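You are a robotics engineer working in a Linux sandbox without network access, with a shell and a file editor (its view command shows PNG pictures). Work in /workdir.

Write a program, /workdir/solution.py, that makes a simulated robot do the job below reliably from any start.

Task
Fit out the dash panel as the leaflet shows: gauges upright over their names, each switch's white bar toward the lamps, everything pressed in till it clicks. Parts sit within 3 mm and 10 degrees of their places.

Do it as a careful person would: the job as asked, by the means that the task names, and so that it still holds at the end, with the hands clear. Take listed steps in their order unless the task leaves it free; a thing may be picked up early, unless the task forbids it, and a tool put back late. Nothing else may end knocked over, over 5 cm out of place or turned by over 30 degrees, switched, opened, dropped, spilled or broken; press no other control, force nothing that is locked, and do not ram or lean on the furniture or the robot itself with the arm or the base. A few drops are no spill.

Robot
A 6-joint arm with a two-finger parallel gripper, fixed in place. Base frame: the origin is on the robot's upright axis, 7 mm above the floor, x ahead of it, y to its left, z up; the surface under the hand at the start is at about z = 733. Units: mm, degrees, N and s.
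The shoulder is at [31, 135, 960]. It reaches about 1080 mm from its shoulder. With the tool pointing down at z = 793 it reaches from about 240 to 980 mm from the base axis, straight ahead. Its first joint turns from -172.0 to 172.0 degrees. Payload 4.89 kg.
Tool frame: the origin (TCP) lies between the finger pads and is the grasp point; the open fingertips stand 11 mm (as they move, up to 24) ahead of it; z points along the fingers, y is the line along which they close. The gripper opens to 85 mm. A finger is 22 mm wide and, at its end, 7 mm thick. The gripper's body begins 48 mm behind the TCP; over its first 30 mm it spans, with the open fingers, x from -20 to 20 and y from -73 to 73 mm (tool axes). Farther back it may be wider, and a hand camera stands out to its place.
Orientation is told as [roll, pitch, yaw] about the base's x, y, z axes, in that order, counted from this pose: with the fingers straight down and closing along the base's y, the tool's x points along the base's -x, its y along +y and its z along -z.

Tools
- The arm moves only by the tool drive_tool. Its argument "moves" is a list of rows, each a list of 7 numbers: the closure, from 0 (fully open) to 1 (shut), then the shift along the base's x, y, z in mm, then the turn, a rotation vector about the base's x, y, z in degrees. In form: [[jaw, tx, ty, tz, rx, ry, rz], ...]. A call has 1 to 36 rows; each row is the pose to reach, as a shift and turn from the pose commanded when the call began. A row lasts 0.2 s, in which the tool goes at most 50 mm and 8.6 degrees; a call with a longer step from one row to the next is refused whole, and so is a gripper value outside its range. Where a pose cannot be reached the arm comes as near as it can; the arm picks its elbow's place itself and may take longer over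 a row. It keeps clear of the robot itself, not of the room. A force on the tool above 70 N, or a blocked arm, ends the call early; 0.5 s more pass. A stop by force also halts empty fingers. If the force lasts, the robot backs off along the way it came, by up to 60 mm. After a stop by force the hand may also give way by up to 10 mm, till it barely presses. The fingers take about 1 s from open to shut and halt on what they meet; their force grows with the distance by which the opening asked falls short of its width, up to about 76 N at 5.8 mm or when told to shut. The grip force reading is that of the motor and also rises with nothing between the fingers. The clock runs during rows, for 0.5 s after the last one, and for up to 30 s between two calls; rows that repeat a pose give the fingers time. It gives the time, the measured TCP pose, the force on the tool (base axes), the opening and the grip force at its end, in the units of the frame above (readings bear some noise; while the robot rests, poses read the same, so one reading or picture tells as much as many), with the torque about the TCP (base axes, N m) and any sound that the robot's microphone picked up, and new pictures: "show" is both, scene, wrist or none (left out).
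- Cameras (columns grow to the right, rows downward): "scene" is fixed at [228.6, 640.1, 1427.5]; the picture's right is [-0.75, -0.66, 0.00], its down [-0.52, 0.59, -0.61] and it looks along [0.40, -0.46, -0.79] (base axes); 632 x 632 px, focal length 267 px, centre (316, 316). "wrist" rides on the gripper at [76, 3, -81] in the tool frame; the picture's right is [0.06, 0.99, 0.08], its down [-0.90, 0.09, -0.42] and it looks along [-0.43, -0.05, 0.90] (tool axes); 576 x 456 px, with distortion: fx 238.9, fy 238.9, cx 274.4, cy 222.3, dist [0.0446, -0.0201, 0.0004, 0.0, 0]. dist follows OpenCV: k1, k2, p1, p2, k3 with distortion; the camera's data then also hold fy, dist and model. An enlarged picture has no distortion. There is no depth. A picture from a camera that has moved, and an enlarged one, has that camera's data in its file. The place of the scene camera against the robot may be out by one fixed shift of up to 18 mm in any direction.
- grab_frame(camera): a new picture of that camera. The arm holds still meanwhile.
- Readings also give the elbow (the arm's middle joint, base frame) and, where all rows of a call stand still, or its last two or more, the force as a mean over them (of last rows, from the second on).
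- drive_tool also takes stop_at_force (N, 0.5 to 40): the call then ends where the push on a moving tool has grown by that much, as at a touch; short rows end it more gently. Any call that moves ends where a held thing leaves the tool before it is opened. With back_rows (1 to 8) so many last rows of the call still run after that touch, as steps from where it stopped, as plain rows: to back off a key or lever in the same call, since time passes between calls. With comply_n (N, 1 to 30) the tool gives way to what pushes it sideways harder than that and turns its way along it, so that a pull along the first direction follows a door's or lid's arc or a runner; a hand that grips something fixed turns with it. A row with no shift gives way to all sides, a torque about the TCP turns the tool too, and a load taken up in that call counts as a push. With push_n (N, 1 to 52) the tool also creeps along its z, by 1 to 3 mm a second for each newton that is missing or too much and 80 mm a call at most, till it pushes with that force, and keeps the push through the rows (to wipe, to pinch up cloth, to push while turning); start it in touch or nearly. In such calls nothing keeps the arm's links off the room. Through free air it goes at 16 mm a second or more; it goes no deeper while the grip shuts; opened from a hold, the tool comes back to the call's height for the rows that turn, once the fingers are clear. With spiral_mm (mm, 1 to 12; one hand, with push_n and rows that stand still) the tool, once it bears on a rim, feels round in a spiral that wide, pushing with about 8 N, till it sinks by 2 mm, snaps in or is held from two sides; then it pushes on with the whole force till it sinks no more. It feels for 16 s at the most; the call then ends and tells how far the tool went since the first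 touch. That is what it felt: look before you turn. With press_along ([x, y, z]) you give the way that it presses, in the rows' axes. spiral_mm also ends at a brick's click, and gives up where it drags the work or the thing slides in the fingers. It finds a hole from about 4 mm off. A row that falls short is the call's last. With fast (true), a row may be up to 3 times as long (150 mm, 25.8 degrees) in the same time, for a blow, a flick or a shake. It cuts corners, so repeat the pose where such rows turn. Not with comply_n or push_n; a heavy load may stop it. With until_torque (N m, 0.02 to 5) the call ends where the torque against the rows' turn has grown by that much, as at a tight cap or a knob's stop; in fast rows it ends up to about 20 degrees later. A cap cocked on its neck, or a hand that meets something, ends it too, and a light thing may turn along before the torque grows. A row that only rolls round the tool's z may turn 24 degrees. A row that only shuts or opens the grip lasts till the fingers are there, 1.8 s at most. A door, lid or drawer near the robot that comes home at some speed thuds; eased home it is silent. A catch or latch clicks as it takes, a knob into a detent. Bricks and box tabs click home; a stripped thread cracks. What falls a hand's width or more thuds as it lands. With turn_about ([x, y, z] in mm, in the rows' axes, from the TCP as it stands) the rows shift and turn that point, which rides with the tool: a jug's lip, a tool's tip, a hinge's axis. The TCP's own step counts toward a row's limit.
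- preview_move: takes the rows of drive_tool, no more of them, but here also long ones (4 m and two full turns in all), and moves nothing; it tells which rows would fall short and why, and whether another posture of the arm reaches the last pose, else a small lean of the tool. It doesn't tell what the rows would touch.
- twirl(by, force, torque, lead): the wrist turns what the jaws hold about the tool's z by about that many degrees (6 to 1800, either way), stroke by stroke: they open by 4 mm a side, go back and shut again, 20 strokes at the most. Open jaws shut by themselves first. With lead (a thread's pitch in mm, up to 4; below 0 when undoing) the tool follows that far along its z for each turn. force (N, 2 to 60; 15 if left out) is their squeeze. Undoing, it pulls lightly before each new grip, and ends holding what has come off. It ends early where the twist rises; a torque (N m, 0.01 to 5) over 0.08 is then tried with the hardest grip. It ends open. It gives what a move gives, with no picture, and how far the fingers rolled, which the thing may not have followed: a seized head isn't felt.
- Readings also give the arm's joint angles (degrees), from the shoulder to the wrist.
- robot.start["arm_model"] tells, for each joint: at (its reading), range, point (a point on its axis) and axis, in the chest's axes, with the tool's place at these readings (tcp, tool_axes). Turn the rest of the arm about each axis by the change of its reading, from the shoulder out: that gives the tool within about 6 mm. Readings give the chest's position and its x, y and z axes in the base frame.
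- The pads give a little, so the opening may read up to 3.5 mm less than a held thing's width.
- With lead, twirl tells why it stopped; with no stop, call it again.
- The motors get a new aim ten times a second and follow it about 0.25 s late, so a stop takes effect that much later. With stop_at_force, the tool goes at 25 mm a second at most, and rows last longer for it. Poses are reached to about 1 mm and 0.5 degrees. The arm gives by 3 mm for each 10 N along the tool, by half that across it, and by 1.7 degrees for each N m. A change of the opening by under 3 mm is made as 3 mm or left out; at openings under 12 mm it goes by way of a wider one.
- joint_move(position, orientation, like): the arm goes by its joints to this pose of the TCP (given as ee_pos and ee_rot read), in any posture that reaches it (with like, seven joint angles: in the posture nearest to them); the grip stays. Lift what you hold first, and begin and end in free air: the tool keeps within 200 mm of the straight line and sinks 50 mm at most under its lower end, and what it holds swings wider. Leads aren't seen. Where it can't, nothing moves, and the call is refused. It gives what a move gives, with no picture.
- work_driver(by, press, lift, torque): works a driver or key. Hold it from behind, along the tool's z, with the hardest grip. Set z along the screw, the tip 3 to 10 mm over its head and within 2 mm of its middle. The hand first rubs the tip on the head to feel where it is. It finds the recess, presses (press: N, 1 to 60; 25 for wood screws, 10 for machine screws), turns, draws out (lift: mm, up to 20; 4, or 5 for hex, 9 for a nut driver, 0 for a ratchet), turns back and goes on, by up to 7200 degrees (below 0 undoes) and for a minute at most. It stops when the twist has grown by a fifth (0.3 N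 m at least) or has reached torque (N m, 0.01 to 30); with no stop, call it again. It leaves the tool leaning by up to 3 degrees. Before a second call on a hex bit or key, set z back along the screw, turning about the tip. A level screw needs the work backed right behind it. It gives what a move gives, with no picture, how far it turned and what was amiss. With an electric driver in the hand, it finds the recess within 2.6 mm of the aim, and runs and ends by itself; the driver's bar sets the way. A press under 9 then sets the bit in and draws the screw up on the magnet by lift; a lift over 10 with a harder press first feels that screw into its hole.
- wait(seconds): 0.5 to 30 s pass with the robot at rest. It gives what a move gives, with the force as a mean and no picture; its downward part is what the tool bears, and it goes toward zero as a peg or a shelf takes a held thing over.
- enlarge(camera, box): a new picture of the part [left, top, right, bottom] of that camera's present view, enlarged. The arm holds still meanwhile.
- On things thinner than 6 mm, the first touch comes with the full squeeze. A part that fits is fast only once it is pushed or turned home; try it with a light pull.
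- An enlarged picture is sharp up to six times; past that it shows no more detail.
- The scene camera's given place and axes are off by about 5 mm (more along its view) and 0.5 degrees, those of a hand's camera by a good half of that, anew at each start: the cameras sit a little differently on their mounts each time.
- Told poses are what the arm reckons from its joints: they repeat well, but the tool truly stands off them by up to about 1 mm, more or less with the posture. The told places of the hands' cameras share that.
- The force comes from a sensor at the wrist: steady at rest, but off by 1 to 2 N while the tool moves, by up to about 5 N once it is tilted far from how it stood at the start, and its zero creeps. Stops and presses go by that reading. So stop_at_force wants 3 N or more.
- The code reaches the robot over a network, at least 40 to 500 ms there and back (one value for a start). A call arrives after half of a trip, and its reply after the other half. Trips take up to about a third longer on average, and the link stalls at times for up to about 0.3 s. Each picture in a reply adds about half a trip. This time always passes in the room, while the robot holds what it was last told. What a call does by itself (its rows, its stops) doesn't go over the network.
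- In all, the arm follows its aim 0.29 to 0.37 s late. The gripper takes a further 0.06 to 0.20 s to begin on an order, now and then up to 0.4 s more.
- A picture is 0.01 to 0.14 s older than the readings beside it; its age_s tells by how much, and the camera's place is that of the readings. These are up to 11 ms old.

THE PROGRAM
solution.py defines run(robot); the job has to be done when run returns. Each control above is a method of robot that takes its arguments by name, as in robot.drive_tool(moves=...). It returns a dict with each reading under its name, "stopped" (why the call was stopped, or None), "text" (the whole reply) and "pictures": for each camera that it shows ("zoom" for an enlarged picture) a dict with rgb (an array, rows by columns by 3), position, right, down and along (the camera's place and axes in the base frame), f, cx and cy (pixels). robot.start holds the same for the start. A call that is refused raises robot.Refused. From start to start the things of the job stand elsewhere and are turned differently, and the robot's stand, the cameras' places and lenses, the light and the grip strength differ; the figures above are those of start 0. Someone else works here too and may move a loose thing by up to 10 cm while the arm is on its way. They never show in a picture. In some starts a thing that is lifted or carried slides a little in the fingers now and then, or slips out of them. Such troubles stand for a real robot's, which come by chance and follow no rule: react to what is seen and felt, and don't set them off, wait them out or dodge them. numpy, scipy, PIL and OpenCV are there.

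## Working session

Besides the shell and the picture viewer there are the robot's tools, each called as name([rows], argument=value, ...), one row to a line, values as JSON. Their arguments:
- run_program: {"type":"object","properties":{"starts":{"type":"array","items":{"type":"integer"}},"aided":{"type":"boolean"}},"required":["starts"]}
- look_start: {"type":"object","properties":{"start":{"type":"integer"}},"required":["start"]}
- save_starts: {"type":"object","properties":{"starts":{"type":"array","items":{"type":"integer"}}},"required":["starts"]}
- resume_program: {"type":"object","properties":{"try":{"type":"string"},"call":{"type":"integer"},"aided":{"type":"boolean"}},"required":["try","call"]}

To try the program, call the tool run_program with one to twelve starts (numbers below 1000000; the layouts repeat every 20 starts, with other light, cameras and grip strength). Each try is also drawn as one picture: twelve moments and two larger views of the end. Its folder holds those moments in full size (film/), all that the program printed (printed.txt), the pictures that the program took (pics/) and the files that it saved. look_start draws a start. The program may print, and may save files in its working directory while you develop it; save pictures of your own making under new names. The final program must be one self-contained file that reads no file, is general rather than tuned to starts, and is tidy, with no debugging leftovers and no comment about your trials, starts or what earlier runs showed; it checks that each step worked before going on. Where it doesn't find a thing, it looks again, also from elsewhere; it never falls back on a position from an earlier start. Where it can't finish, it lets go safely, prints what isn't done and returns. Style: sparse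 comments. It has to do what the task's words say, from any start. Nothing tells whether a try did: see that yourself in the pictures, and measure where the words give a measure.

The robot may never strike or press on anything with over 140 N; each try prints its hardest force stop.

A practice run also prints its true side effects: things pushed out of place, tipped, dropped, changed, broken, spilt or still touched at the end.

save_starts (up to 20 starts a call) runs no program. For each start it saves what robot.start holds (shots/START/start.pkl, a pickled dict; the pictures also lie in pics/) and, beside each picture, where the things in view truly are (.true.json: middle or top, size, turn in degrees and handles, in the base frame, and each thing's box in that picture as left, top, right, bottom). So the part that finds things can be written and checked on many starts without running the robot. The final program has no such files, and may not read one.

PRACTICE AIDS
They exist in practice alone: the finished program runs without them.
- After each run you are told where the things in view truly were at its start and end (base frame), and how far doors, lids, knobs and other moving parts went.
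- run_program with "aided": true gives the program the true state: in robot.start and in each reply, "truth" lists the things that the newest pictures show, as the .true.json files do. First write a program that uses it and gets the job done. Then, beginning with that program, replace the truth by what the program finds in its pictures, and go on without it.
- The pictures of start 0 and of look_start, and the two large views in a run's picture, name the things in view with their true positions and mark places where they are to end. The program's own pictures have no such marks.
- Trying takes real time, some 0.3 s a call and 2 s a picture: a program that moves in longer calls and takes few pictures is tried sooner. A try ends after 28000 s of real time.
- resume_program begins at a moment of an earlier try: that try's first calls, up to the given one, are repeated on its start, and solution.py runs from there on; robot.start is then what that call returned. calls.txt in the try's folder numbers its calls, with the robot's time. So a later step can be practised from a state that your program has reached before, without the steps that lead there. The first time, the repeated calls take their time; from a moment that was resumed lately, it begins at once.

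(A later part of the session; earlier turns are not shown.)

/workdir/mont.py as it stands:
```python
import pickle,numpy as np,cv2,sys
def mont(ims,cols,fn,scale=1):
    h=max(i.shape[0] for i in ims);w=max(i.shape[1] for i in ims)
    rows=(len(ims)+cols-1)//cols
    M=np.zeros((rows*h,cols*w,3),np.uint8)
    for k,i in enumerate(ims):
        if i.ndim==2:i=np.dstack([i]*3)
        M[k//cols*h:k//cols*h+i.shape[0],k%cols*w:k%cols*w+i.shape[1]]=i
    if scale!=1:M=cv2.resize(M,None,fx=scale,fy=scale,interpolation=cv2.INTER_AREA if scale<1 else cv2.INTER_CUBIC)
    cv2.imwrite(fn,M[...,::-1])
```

View /workdir/v/a.png

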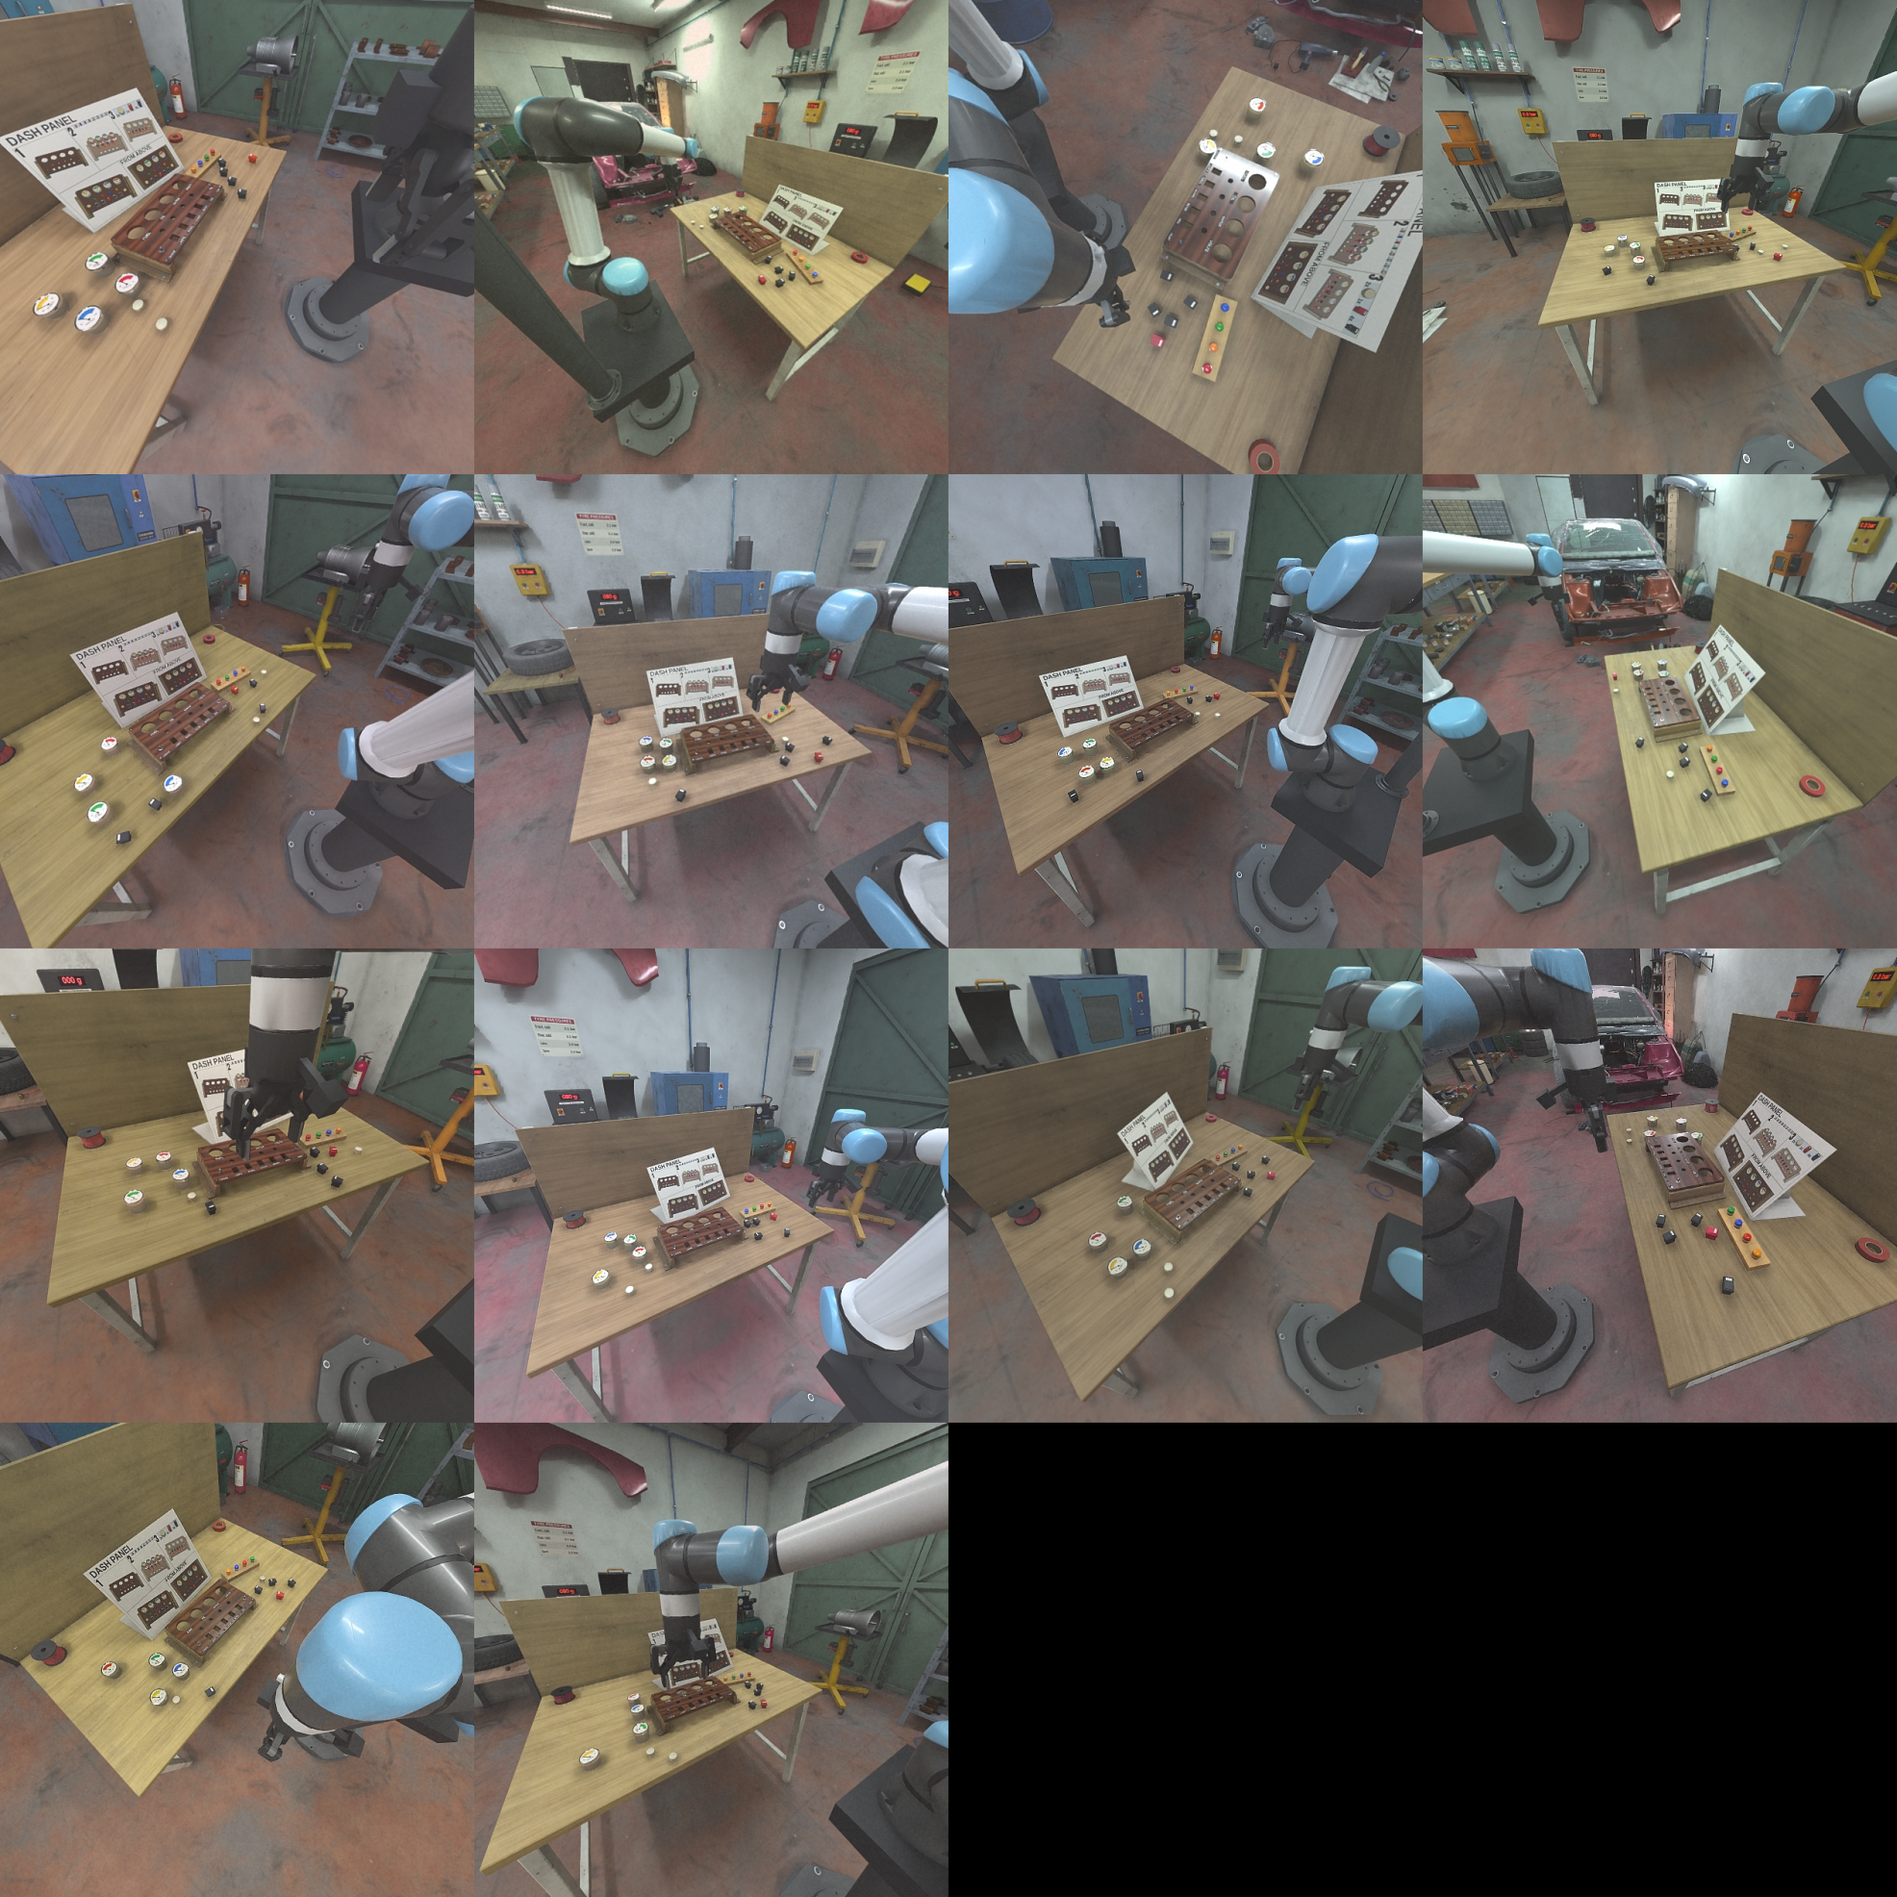

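```bash
cd /workdir; cat > base.py <<'E'
import numpy as np, cv2, pickle
from scipy.spatial.transform import Rotation as Rot
DOWN=np.diag([-1.,1.,-1.])
def Rz(a): return Rot.from_euler('z',a,degrees=True).as_matrix()
def Ry(a): return Rot.from_euler('y',a,degrees=True).as_matrix()
class Arm:
    def __init__(s,robot):
        s.r=robot; st=robot.start
        s.p=np.array(st['ee_pos'],float); s.R=Rot.from_euler('xyz',st['ee_rot'],degrees=True).as_matrix(); s.jaw=0; s.last=st
    def go(s,p,R=None,jaw=None,step=45,hold=0,**kw):
        p=np.array(p,float); R=s.R if R is None else R
        if jaw is not None: s.jaw=jaw
        rv=Rot.from_matrix(R@s.R.T).as_rotvec(degrees=True); d=p-s.p
        n=int(max(1,np.ceil(np.linalg.norm(d)/step),np.ceil(np.linalg.norm(rv)/8)))
        rows=[[s.jaw,*(d*(i+1)/n),*(rv*(i+1)/n)] for i in range(n)]
        rows+=[rows[-1]]*hold
        s.last=s.r.drive_tool(moves=[[float(x) for x in r] for r in rows],**kw)
        s.p=p; s.R=R
        return s.last
E
cat base.py > solution.py; cat >> solution.py <<'E'
def run(robot):
    a=Arm(robot); out=[]
    print(robot.start.get('truth'))
    r=robot.enlarge(camera='scene',box=[70,160,280,340]); print(r['text']); print({k:(v if k!='rgb' else v.shape) for k,v in r['pictures']['zoom'].items()})
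    r=robot.enlarge(camera='scene',box=[215,235,345,365])
    r=a.go([720,260,980],Ry(-15),show='wrist'); print(r['text']); print(r.keys())
    r=robot.enlarge(camera='wrist',box=[140,60,430,290]); print(r['text']); print({k:(v if k!='rgb' else v.shape) for k,v in r['pictures']['zoom'].items()})
    r=a.go([800,330,980],Ry(-40),show='wrist'); print(r['text'])
    r=robot.enlarge(camera='wrist',box=[100,0,470,290])
    r=a.go([740,240,920],Ry(0),show='wrist'); print(r['text'])
    r=robot.enlarge(camera='wrist',box=[60,0,500,290]); print(r['text']); print({k:(v if k!='rgb' else v.shape) for k,v in r['pictures']['zoom'].items()})
    r=a.go([640,540,860],Ry(0),show='wrist'); print(r['text'])
    r=robot.enlarge(camera='wrist',box=[140,60,430,290])
    r=a.go([700,-30,860],Ry(0),show='wrist'); print(r['text'])
    r=robot.enlarge(camera='wrist',box=[140,60,430,290])
E
```

```text
(no output)
```

run_program(starts=[0], aided=true)

```text
start 0: the program ran to its end; ended at 14 s after 12 calls; force stops 0; side effects: none; picture: runs/003_start0/film.png
truly, at the start (base frame, mm): fuel gauge middle [731.0, 651.0, 753.0], turned -59.0 degrees; oil gauge middle [730.0, 525.0, 758.0], turned -132.0 degrees; water gauge middle [653.0, 495.0, 756.0], turned -83.0 degrees; volts gauge middle [644.0, 635.0, 755.0], turned -104.0 degrees; green warning lamp middle [934.0, -80.0, 758.0], turned 153.0 degrees; red warning lamp middle [838.0, 33.0, 758.0], turned -36.0 degrees; blue warning lamp middle [870.0, -5.0, 758.0], turned 79.0 degrees; orange warning lamp middle [902.0, -42.0, 758.0], turned -100.0 degrees; black rocker switch middle [708.0, -8.0, 749.0], turned -77.0 degrees; black rocker switch middle [700.0, -93.0, 749.0], turned -96.0 degrees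; red rocker switch middle [621.0, -151.0, 749.0], turned -76.0 degrees; black rocker switch middle [658.0, -21.0, 749.0], turned -95.0 degrees; black rocker switch middle [568.0, 19.0, 749.0], turned -64.0 degrees; cream knob middle [590.0, 489.0, 743.0], turned -39.0 degrees; cream knob middle [522.0, 640.0, 743.0], turned -75.0 degrees
truly, at the end (base frame, mm): fuel gauge middle [731.0, 651.0, 753.0], turned -59.0 degrees; oil gauge middle [730.0, 525.0, 758.0], turned -132.0 degrees; water gauge middle [653.0, 495.0, 756.0], turned -83.0 degrees; volts gauge middle [644.0, 635.0, 755.0], turned -104.0 degrees; green warning lamp middle [934.0, -80.0, 758.0], turned 153.0 degrees; red warning lamp middle [838.0, 33.0, 758.0], turned -36.0 degrees; blue warning lamp middle [870.0, -5.0, 758.0], turned 79.0 degrees; orange warning lamp middle [902.0, -42.0, 758.0], turned -100.0 degrees; black rocker switch middle [708.0, -8.0, 749.0], turned -77.0 degrees; black rocker switch middle [700.0, -93.0, 749.0], turned -96.0 degrees; red rocker switch middle [621.0, -151.0, 749.0], turned -76.0 degrees; black rocker switch middle [658.0, -21.0, 749.0], turned -95.0 degrees; black rocker switch middle [568.0, 19.0, 749.0], turned -64.0 degrees; cream knob middle [590.0, 489.0, 743.0], turned -39.0 degrees; cream knob middle [522.0, 640.0, 743.0], turned -75.0 degrees; lamp block middle [886.0, -23.0, 742.0], turned -49.0 degrees
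 [[1.0, 0.0, 0.0], [0.0, 1.0, 0.0], [0.0, 0.0, 1.0]]
dict_keys(['stopped', 'text', 'time', 'ee_pos', 'ee_rot', 'wrist_force', 'torque', 'finger_gap', 'grasp_force', 'joint angles', 'elbow', "joints allow a turn about the tool's z of", 'chest position', 'chest axes', 'truth', 'pictures'])
2.00 times; it has an f, cx and cy of its own
{'position': array([ 626.4,  263.1, 1038.7]), 'right': array([-0.0377,  0.9946, -0.0962]), 'down': array([0.7617, 0.0908, 0.6414]), 'along': array([ 0.6467, -0.0491, -0.7611]), 'f': 477.8, 'cx': 267.4, 'cy': 319.5, 'age_s': 0.047, 'rgb': (454, 576, 3)}
time: 4.1
ee_pos: [799.5, 330.5, 980.8]
ee_rot: [0.1, -39.7, -0.2]
wrist_force: [3.5, -1.3, 1.7]
torque: [0.11, 0.5, 0.16]
finger_gap: 85.2
grasp_force: 0.0
joint angles: [18.0, 35.1, 0.0, 86.1, 159.5, 101.4, 14.2]
elbow: [290.0, 81.9, 1308.1]
joints allow a turn about the tool's z of: [160.0, -190.0]
chest position: [0.1, 0.1, 960.0]
chest axes: [[1.0, 0.0, 0.0], [0.0, 1.0, 0.0], [0.0, 0.0, 1.0]]
time: 6.1
ee_pos: [739.1, 239.7, 919.6]
ee_rot: [0.1, 0.2, 0.0]
wrist_force: [0.5, 0.8, 0.2]
torque: [-0.11, 0.07, 0.01]
finger_gap: 85.2
grasp_force: 0.0
joint angles: [8.7, 35.1, 0.0, 76.7, 111.7, 89.9, 8.7]
elbow: [299.9, 44.0, 1307.9]
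joints allow a turn about the tool's z of: [160.0, -180.0]
chest position: [0.2, 0.1, 960.0]
chest axes: [[1.0, -0.0001, -0.0001], [0.0001, 1.0, 0.0], [0.0001, 0.0, 1.0]]
1.33 times; it has an f, cx and cy of its own
{'position': array([ 664.7,  242.9, 1001.5]), 'right': array([-0.0634,  0.9947, -0.0809]), 'down': array([0.9019, 0.0918, 0.4219]), 'along': array([ 0.4271, -0.0462, -0.903 ]), 'f': 318.4, 'cx': 280.3, 'cy': 327.9, 'age_s': 0.024, 'rgb': (454, 576, 3)}
time: 9.6
ee_pos: [640.2, 539.5, 860.0]
ee_rot: [0.0, 0.2, 0.0]
wrist_force: [-0.5, 0.2, 0.1]
torque: [-0.03, -0.1, 0.0]
finger_gap: 85.2
grasp_force: 0.0
joint angles: [33.1, 48.0, 0.0, 63.2, 111.1, 89.9, 33.1]
elbow: [321.1, 178.9, 1244.1]
joints allow a turn about the tool's z of: [140.0, -200.0]
chest position: [0.1, 0.1, 960.0]
chest axes: [[1.0, 0.0, 0.0], [0.0, 1.0, 0.0], [0.0, 0.0, 1.0]]
time: 14.1
ee_pos: [699.7, -30.5, 860.1]
ee_rot: [0.0, 0.2, 0.0]
wrist_force: [0.1, 0.3, 0.1]
torque: [-0.03, 0.02, -0.01]
finger_gap: 85.2
grasp_force: 0.0
joint angles: [-14.8, 29.3, 0.0, 96.3, 125.5, 90.0, -14.8]
elbow: [263.0, -46.0, 1330.8]
joints allow a turn about the tool's z of: [190.0, -160.0]
chest position: [0.1, 0.1, 960.0]
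chest axes: [[1.0, 0.0, 0.0], [0.0, 1.0, 0.0], [0.0, 0.0, 1.0]]
```

```bash
cd /workdir; ls -R runs/003_start0; cat runs/003_start0/calls.txt; head -c 3000 runs/003_start0/printed.txt | tail -c 1200; python3 -c "
from mont import *
import glob
F=sorted(glob.glob('runs/003_start0/pics/*.png'));print(F)
I=[cv2.imread(f)[...,::-1] for f in F]
mont(I[2:8],3,'v/a.png');mont(I[8:],3,'v/b.png')"
```

```text
runs/003_start0:
calls.txt
film
film.png
pics
printed.txt
solution.py

runs/003_start0/film:
00_0s.png
01_0s.png
02_6s.png
03_6s.png
04_6s.png
05_6s.png
06_14s.png
07_14s.png
08_14s.png
09_14s.png
10_14s.png
11_14s.png

runs/003_start0/pics:
000_scene.json
000_scene.png
000_wrist.json
000_wrist.png
001_zoom.json
001_zoom.png
002_zoom.json
002_zoom.png
003_wrist.json
003_wrist.png
004_zoom.json
004_zoom.png
005_wrist.json
005_wrist.png
006_zoom.json
006_zoom.png
007_wrist.json
007_wrist.png
009_zoom.json
009_zoom.png
010_wrist.json
010_wrist.png
011_zoom.json
011_zoom.png
012_wrist.json
012_wrist.png
014_zoom.json
014_zoom.png
1 0.1 s enlarge
2 0.3 s enlarge
3 2.3 s drive_tool
4 2.5 s enlarge
5 4.1 s drive_tool
6 4.3 s enlarge
7 6.1 s drive_tool
8 6.3 s enlarge
9 9.6 s drive_tool
10 9.8 s enlarge
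11 14.1 s drive_tool
12 14.3 s enlarge
, 749.0], 'size': [24.0, 33.0, 33.0], 'yaw': -64.0, 'tilt': 0, 'foot_top_z': [733.0, 766.0]}, {'name': 'cream knob', 'centre': [590.0, 489.0, 743.0], 'size': [26.0, 26.0, 21.0], 'yaw': -39.0, 'tilt': 0, 'foot_top_z': [733.0, 753.0]}, {'name': 'cream knob', 'centre': [522.0, 640.0, 743.0], 'size': [26.0, 26.0, 21.0], 'yaw': -75.0, 'tilt': 0, 'foot_top_z': [733.0, 753.0]}]
3.01 times; it has an f, cx and cy of its own
{'position': array([ 228.6,  640.1, 1427.5]), 'right': array([-0.7504, -0.661 ,  0.    ]), 'down': array([-0.5239,  0.5947, -0.6098]), 'along': array([ 0.4031, -0.4576, -0.7925]), 'f': 804.5, 'cx': 740.3, 'cy': 514.6, 'age_s': 0.026, 'rgb': (632, 632, 3)}
time: 2.3
ee_pos: [720.1, 259.5, 979.2]
ee_rot: [-0.1, -14.7, -0.1]
wrist_force: [1.3, 0.0, 0.6]
torque: [-0.02, 0.17, 0.02]
finger_gap: 85.2
grasp_force: 0.1
joint angles: [11.6, 25.4, 0.0, 88.0, 127.7, 93.0, 11.4]
elbow: [236.9, 44.0, 1343.9]
joints allow a turn about the tool's z of: [160.0, -180.0]
chest position: [0.1, 0.1, 960.0]
chest axes: [[1.0, 0.0, 0.0], [0.0, 1.0, 0.0], [0.0, 0.0, 1.0]]
dict_keys(['stopped', 'text', 'time', 'ee_pos', 'ee_rot', 'wrist_force', 'torque', 'finger_gap', 'grasp_force', 'joint ang['runs/003_start0/pics/000_scene.png', 'runs/003_start0/pics/000_wrist.png', 'runs/003_start0/pics/001_zoom.png', 'runs/003_start0/pics/002_zoom.png', 'runs/003_start0/pics/003_wrist.png', 'runs/003_start0/pics/004_zoom.png', 'runs/003_start0/pics/005_wrist.png', 'runs/003_start0/pics/006_zoom.png', 'runs/003_start0/pics/007_wrist.png', 'runs/003_start0/pics/009_zoom.png', 'runs/003_start0/pics/010_wrist.png', 'runs/003_start0/pics/011_zoom.png', 'runs/003_start0/pics/012_wrist.png', 'runs/003_start0/pics/014_zoom.png']
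```

View /workdir/v/a.png

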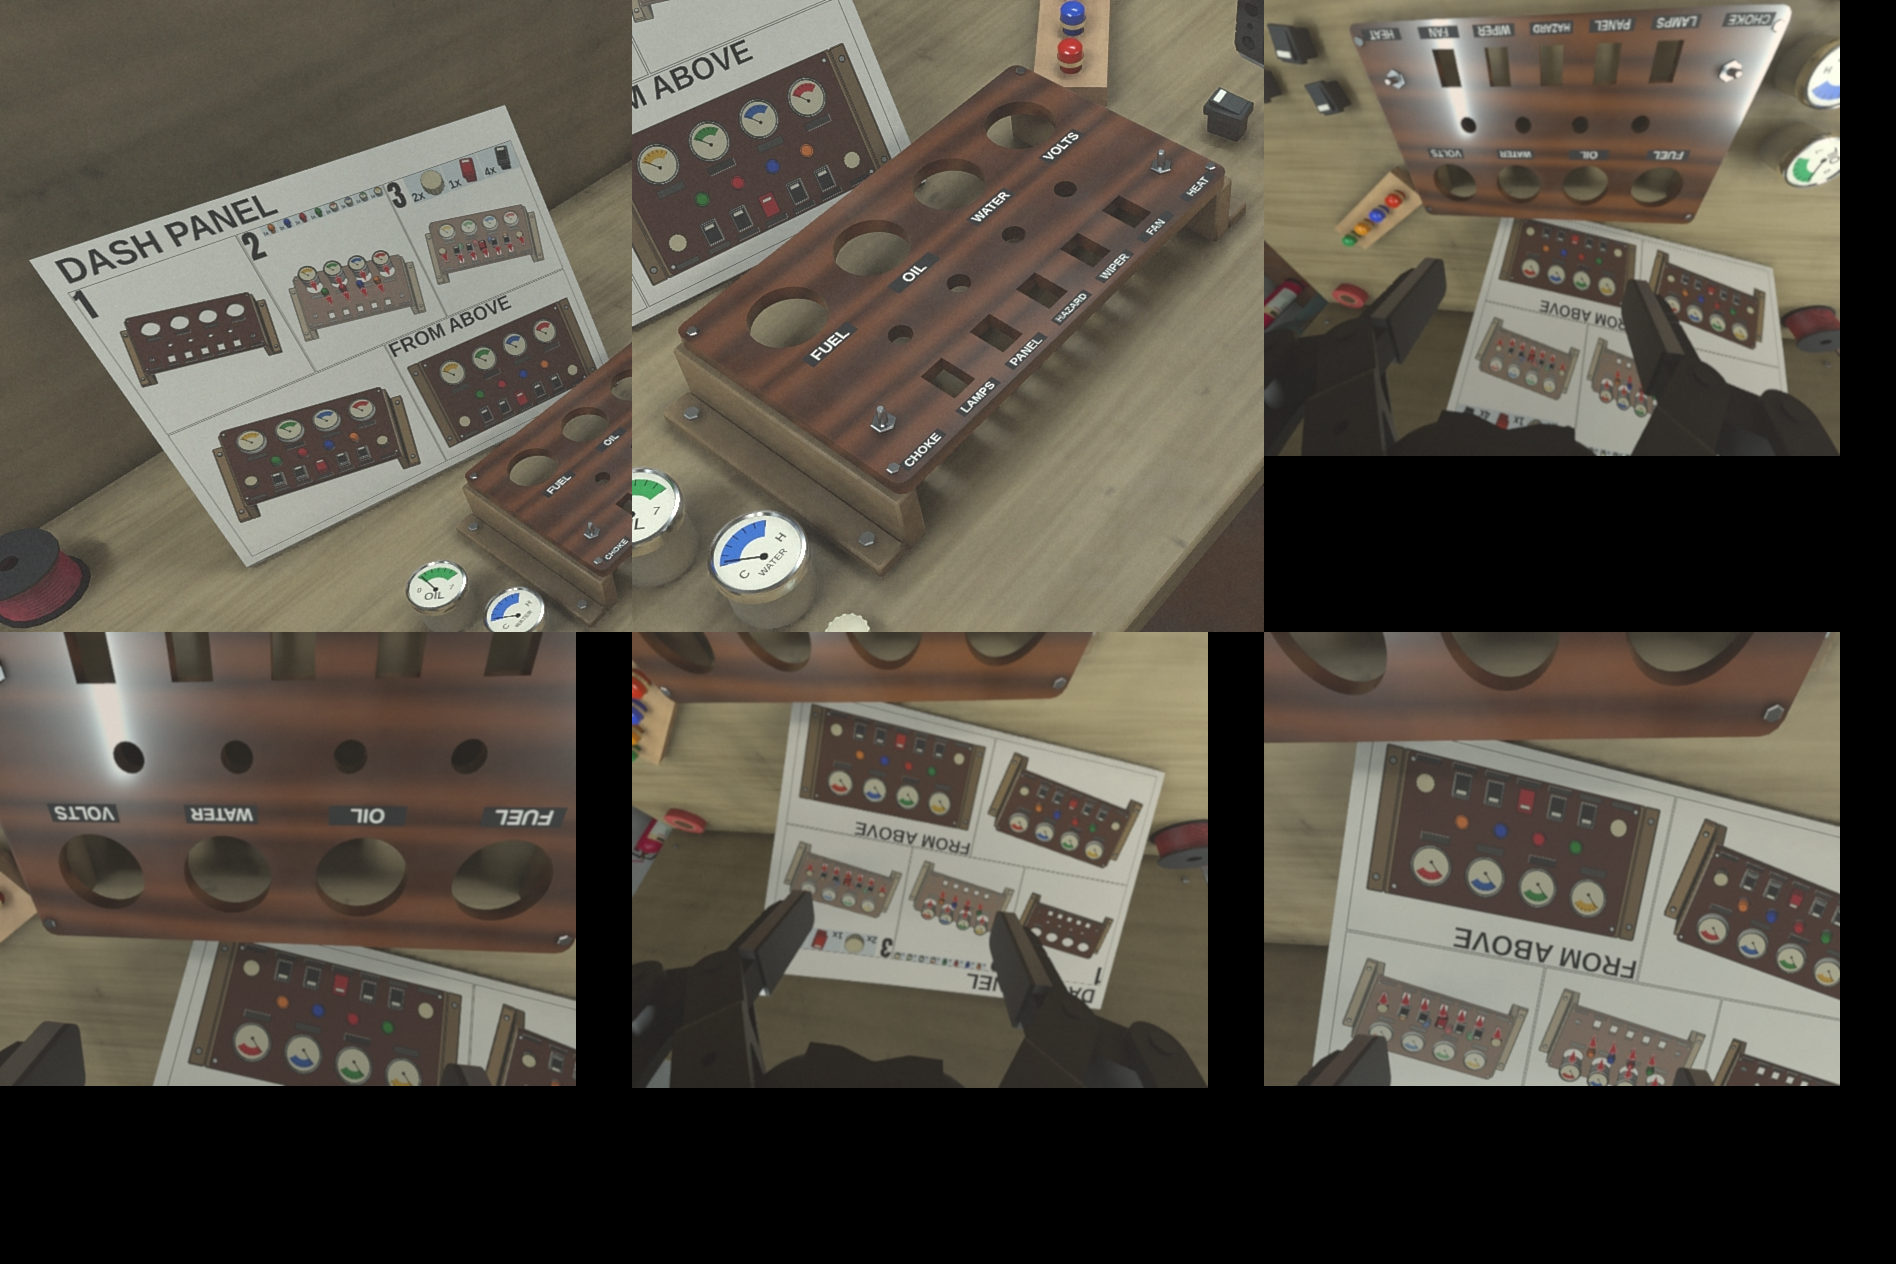

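View /workdir/v/b.png

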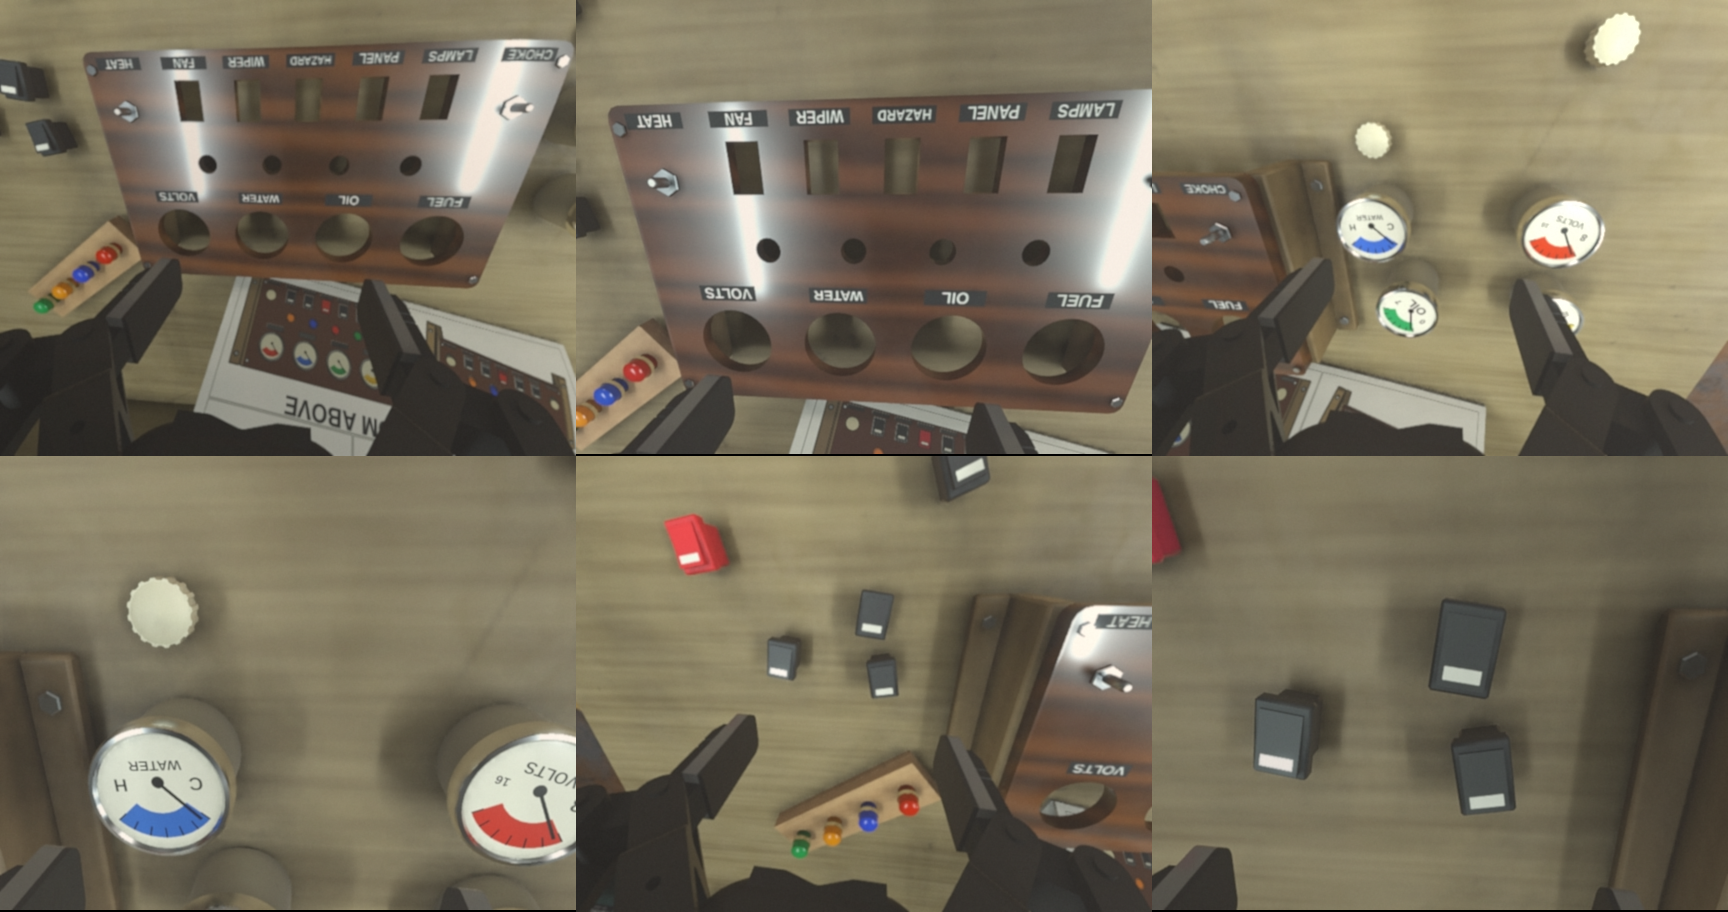

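```bash
cd /workdir; cat >> base.py <<'E'
def project(c,P):
    P=np.asarray(P,float); d=P-c['position']
    z=d@c['along']; x=d@c['right']/z; y=d@c['down']/z
    if 'dist' in c and c['dist'] is not None:
        k1,k2,p1,p2,k3=c['dist']; r2=x*x+y*y; g=1+k1*r2+k2*r2*r2+k3*r2**3
        x,y=x*g+2*p1*x*y+p2*(r2+2*x*x),y*g+p1*(r2+2*y*y)+2*p2*x*y
    return np.stack([c['f']*x+c['cx'],c.get('fy',c['f'])*y+c['cy']],-1)
def zoom(robot,cam,c,P,k):
    h,w=c['rgb'].shape[:2]; u,v=project(c,P); a,b=w/k/2,h/k/2
    u=np.clip(u,a,w-a); v=np.clip(v,b,h-b)
    return robot.enlarge(camera=cam,box=[int(u-a),int(v-b),int(u+a),int(v+b)])['pictures']['zoom']
E
cat base.py > solution.py; cat >> solution.py <<'E'
def run(robot):
    a=Arm(robot); sc=robot.start['pictures']['scene']
    def side(P,k,yaw=0,pitch=-50,dist=230):
        R=Rz(yaw)@Ry(pitch)
        campos=R@DOWN@np.array([76,3,-81.]); along=R@DOWN@np.array([-.43,-.05,.9])
        p=np.array(P)-along*dist-campos
        print(p)
        a.go([*a.p[:2],950]); a.go([*p[:2],950],R)
        r=a.go(p,R,show='wrist'); print(r['stopped'],r['ee_pos'])
        zoom(robot,'wrist',r['pictures']['wrist'],P,k)
    robot.enlarge(camera='scene',box=[145,165,251,271])
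    side([522,640,745],6,pitch=-40)
    side([644,635,760],3,yaw=-20,pitch=-45)
    side([621,-151,750],5,yaw=14,pitch=-42)
    side([568,19,750],5,yaw=-64,pitch=-42)
    side([838,33,765],5,yaw=0,pitch=-40)
    a.go([*a.p[:2],950]); 
    r=a.go([590,489,800],Rz(0),show='wrist')
    zoom(robot,'wrist',r['pictures']['wrist'],[590,489,753],6)
    a.go([*a.p[:2],950]); 
    a.go([838,33,950],Rz(-49),jaw=.5);a.go([838,33,785])
    r=a.go([838,33,785],jaw=1,hold=3,show='wrist');print(r['text'])
    r=a.go([838,33,950],step=10);print(r['text'])
    r=a.go([500,440,1250],Rz(50),show='wrist')
    zoom(robot,'scene',sc,[500,440,1250],6)
    zoom(robot,'wrist',r['pictures']['wrist'],[500,440,1240],4)
E
```

```text
(no output)
```

run_program(starts=[0])

```text
start 0: the program ran to its end; ended at 55 s after 32 calls; force stops 0; side effects: dp red is still touched; picture: runs/004_start0/film.png
truly, at the start (base frame, mm): fuel gauge middle [731.0, 651.0, 753.0], turned -59.0 degrees; oil gauge middle [730.0, 525.0, 758.0], turned -132.0 degrees; water gauge middle [653.0, 495.0, 756.0], turned -83.0 degrees; volts gauge middle [644.0, 635.0, 755.0], turned -104.0 degrees; green warning lamp middle [934.0, -80.0, 758.0], turned 153.0 degrees; red warning lamp middle [838.0, 33.0, 758.0], turned -36.0 degrees; blue warning lamp middle [870.0, -5.0, 758.0], turned 79.0 degrees; orange warning lamp middle [902.0, -42.0, 758.0], turned -100.0 degrees; black rocker switch middle [708.0, -8.0, 749.0], turned -77.0 degrees; black rocker switch middle [700.0, -93.0, 749.0], turned -96.0 degrees; red rocker switch middle [621.0, -151.0, 749.0], turned -76.0 degrees; black rocker switch middle [658.0, -21.0, 749.0], turned -95.0 degrees; black rocker switch middle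 [568.0, 19.0, 749.0], turned -64.0 degrees; cream knob middle [590.0, 489.0, 743.0], turned -39.0 degrees; cream knob middle [522.0, 640.0, 743.0], turned -75.0 degrees
truly, at the end (base frame, mm): fuel gauge middle [731.0, 651.0, 753.0], turned -59.0 degrees; oil gauge middle [730.0, 525.0, 758.0], turned -132.0 degrees; water gauge middle [653.0, 495.0, 756.0], turned -83.0 degrees; volts gauge middle [644.0, 635.0, 755.0], turned -104.0 degrees; green warning lamp middle [934.0, -80.0, 758.0], turned 153.0 degrees; red warning lamp middle [499.0, 440.0, 1223.0], turned 58.0 degrees; blue warning lamp middle [870.0, -5.0, 758.0], turned 79.0 degrees; orange warning lamp middle [902.0, -42.0, 758.0], turned -100.0 degrees; black rocker switch middle [708.0, -8.0, 749.0], turned -77.0 degrees; black rocker switch middle [700.0, -93.0, 749.0], turned -96.0 degrees; red rocker switch middle [621.0, -151.0, 749.0], turned -76.0 degrees; black rocker switch middle [658.0, -21.0, 749.0], turned -95.0 degrees; black rocker switch middle [568.0, 19.0, 749.0], turned -64.0 degrees; cream knob middle [590.0, 489.0, 743.0], turned -39.0 degrees; cream knob middle [522.0, 640.0, 743.0], turned -75.0 degrees
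[423.46634343 648.5        826.80176357]
None [423.1, 648.0, 826.8]
[547.96862689 678.99807243 832.90270914]
None [547.6, 679.1, 833.2]
[ 520.62507968 -167.26606257  828.31315712]
None [520.3, -167.3, 827.8]
[531.22027052 113.79958291 828.31315712]
None [531.0, 113.2, 828.2]
[739.46634343  41.5        846.80176357]
None [739.3, 41.8, 846.5]
time: 46.4
ee_pos: [837.9, 32.3, 785.8]
ee_rot: [0.0, -0.1, -49.0]
wrist_force: [0.4, 0.3, 1.2]
mean force: [0.55, 0.52, 0.81]
torque: [-0.08, 0.09, 0.0]
finger_gap: 21.6
grasp_force: 75.9
joint angles: [-7.5, 50.9, 0.0, 69.9, 120.8, 90.1, 41.5]
elbow: [388.1, -36.0, 1228.1]
joints allow a turn about the tool's z of: [130.0, -210.0]
chest position: [0.1, 0.1, 960.0]
chest axes: [[1.0, 0.0, 0.0], [0.0, 1.0, 0.0], [0.0, 0.0, 1.0]]
time: 50.6
ee_pos: [837.5, 33.0, 950.3]
ee_rot: [0.0, -0.1, -49.0]
wrist_force: [0.5, 0.5, -0.4]
torque: [-0.06, 0.07, -0.01]
finger_gap: 21.6
grasp_force: 75.3
joint angles: [-7.5, 41.8, 0.0, 60.6, 102.5, 90.0, 41.5]
elbow: [342.0, -30.0, 1277.0]
joints allow a turn about the tool's z of: [130.0, -210.0]
chest position: [0.1, 0.1, 960.0]
chest axes: [[1.0, 0.0, 0.0], [0.0, 1.0, 0.0], [0.0, 0.0, 1.0]]
```

save_starts(starts=[20,21,22,101,1013,54321])

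```text
shots/20: start.pkl, pics/000_scene.true.json, pics/000_wrist.true.json
shots/21: start.pkl, pics/000_scene.true.json, pics/000_wrist.true.json
shots/22: start.pkl, pics/000_scene.true.json, pics/000_wrist.true.json
shots/101: start.pkl, pics/000_scene.true.json, pics/000_wrist.true.json
shots/1013: start.pkl, pics/000_scene.true.json, pics/000_wrist.true.json
shots/54321: start.pkl, pics/000_scene.true.json, pics/000_wrist.true.json
```

```bash
cd /workdir; python3 -c "
from mont import *
import glob,json
F=sorted(glob.glob('runs/004_start0/pics/*zoom.png'))
I=[cv2.imread(f)[...,::-1] for f in F]
I=[cv2.resize(i,None,fx=454/i.shape[0],fy=454/i.shape[0]) for i in I]
mont(I,3,'v/a.png')
for i in (0,20,1,21,101,54321,2,22,13,1013):
    s=pickle.load(open(f'shots/{i}/start.pkl','rb'));T=json.load(open(f'shots/{i}/pics/000_scene.true.json'))['things']
    print(i,s['ee_pos'],s['pictures']['scene']['position'],s['pictures']['wrist']['f'],[(t['centre'],t['size'][0],t['yaw']) for t in (T[0],T[4],T[9])])
"
```

```text
0 [488.8, 230.7, 1091.7] [ 228.6  640.1 1427.5] 238.9 [([731.0, 651.0, 753.0], 57.0, -59.0), ([934.0, -80.0, 758.0], 21.0, 153.0), ([700.0, -93.0, 749.0], 24.0, -96.0)]
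20 [571.3, 45.2, 1033.0] [ 406.2  492.5 1425.3] 245.5 [([731.0, 651.0, 753.0], 57.0, -59.0), ([934.0, -80.0, 758.0], 21.0, 153.0), ([700.0, -93.0, 749.0], 24.0, -96.0)]
1 [636.4, 51.2, 1047.3] [  63.3  497.2 1442.2] 257.0 [([705.0, 528.0, 767.0], 58.0, -86.0), ([832.0, -137.0, 773.0], 21.0, 0.0), ([713.0, -73.0, 763.0], 24.0, -133.0)]
21 [542.6, 140.2, 1109.1] [ 231.   639.9 1443.5] 211.4 [([705.0, 528.0, 767.0], 58.0, -86.0), ([832.0, -137.0, 773.0], 21.0, 0.0), ([713.0, -73.0, 763.0], 24.0, -133.0)]
101 [398.3, -239.5, 1108.2] [ 229.   491.2 1441.4] 256.5 [([705.0, 528.0, 767.0], 58.0, -86.0), ([832.0, -137.0, 773.0], 21.0, 0.0), ([713.0, -73.0, 763.0], 24.0, -133.0)]
54321 [298.8, 376.1, 1097.7] [ 403.6  638.9 1440.9] 265.9 [([705.0, 528.0, 767.0], 58.0, -86.0), ([832.0, -137.0, 773.0], 21.0, 0.0), ([713.0, -73.0, 763.0], 24.0, -133.0)]
2 [596.7, -95.6, 1108.2] [ 232.   639.4 1430. ] 248.5 [([532.0, 410.0, 752.0], 60.0, -85.0), ([806.0, -218.0, 758.0], 22.0, 138.0), ([679.0, -141.0, 749.0], 25.0, -118.0)]
22 [280.1, 457.4, 1061.5] [ 402.1  636.8 1267.4] 228.3 [([532.0, 410.0, 752.0], 60.0, -85.0), ([806.0, -218.0, 758.0], 22.0, 138.0), ([679.0, -142.0, 749.0], 25.0, -118.0)]
13 [367.0, 407.9, 1073.8] [ 405.7 -634.6 1439.2] 231.0 [([689.0, 502.0, 761.0], 56.0, -69.0), ([767.0, -223.0, 767.0], 20.0, 69.0), ([670.0, -190.0, 758.0], 23.0, -81.0)]
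1013 [440.6, 287.8, 1030.3] [  68.8  492.3 1285.9] 210.7 [([689.0, 502.0, 761.0], 56.0, -69.0), ([767.0, -223.0, 767.0], 20.0, 69.0), ([670.0, -190.0, 758.0], 23.0, -81.0)]
```

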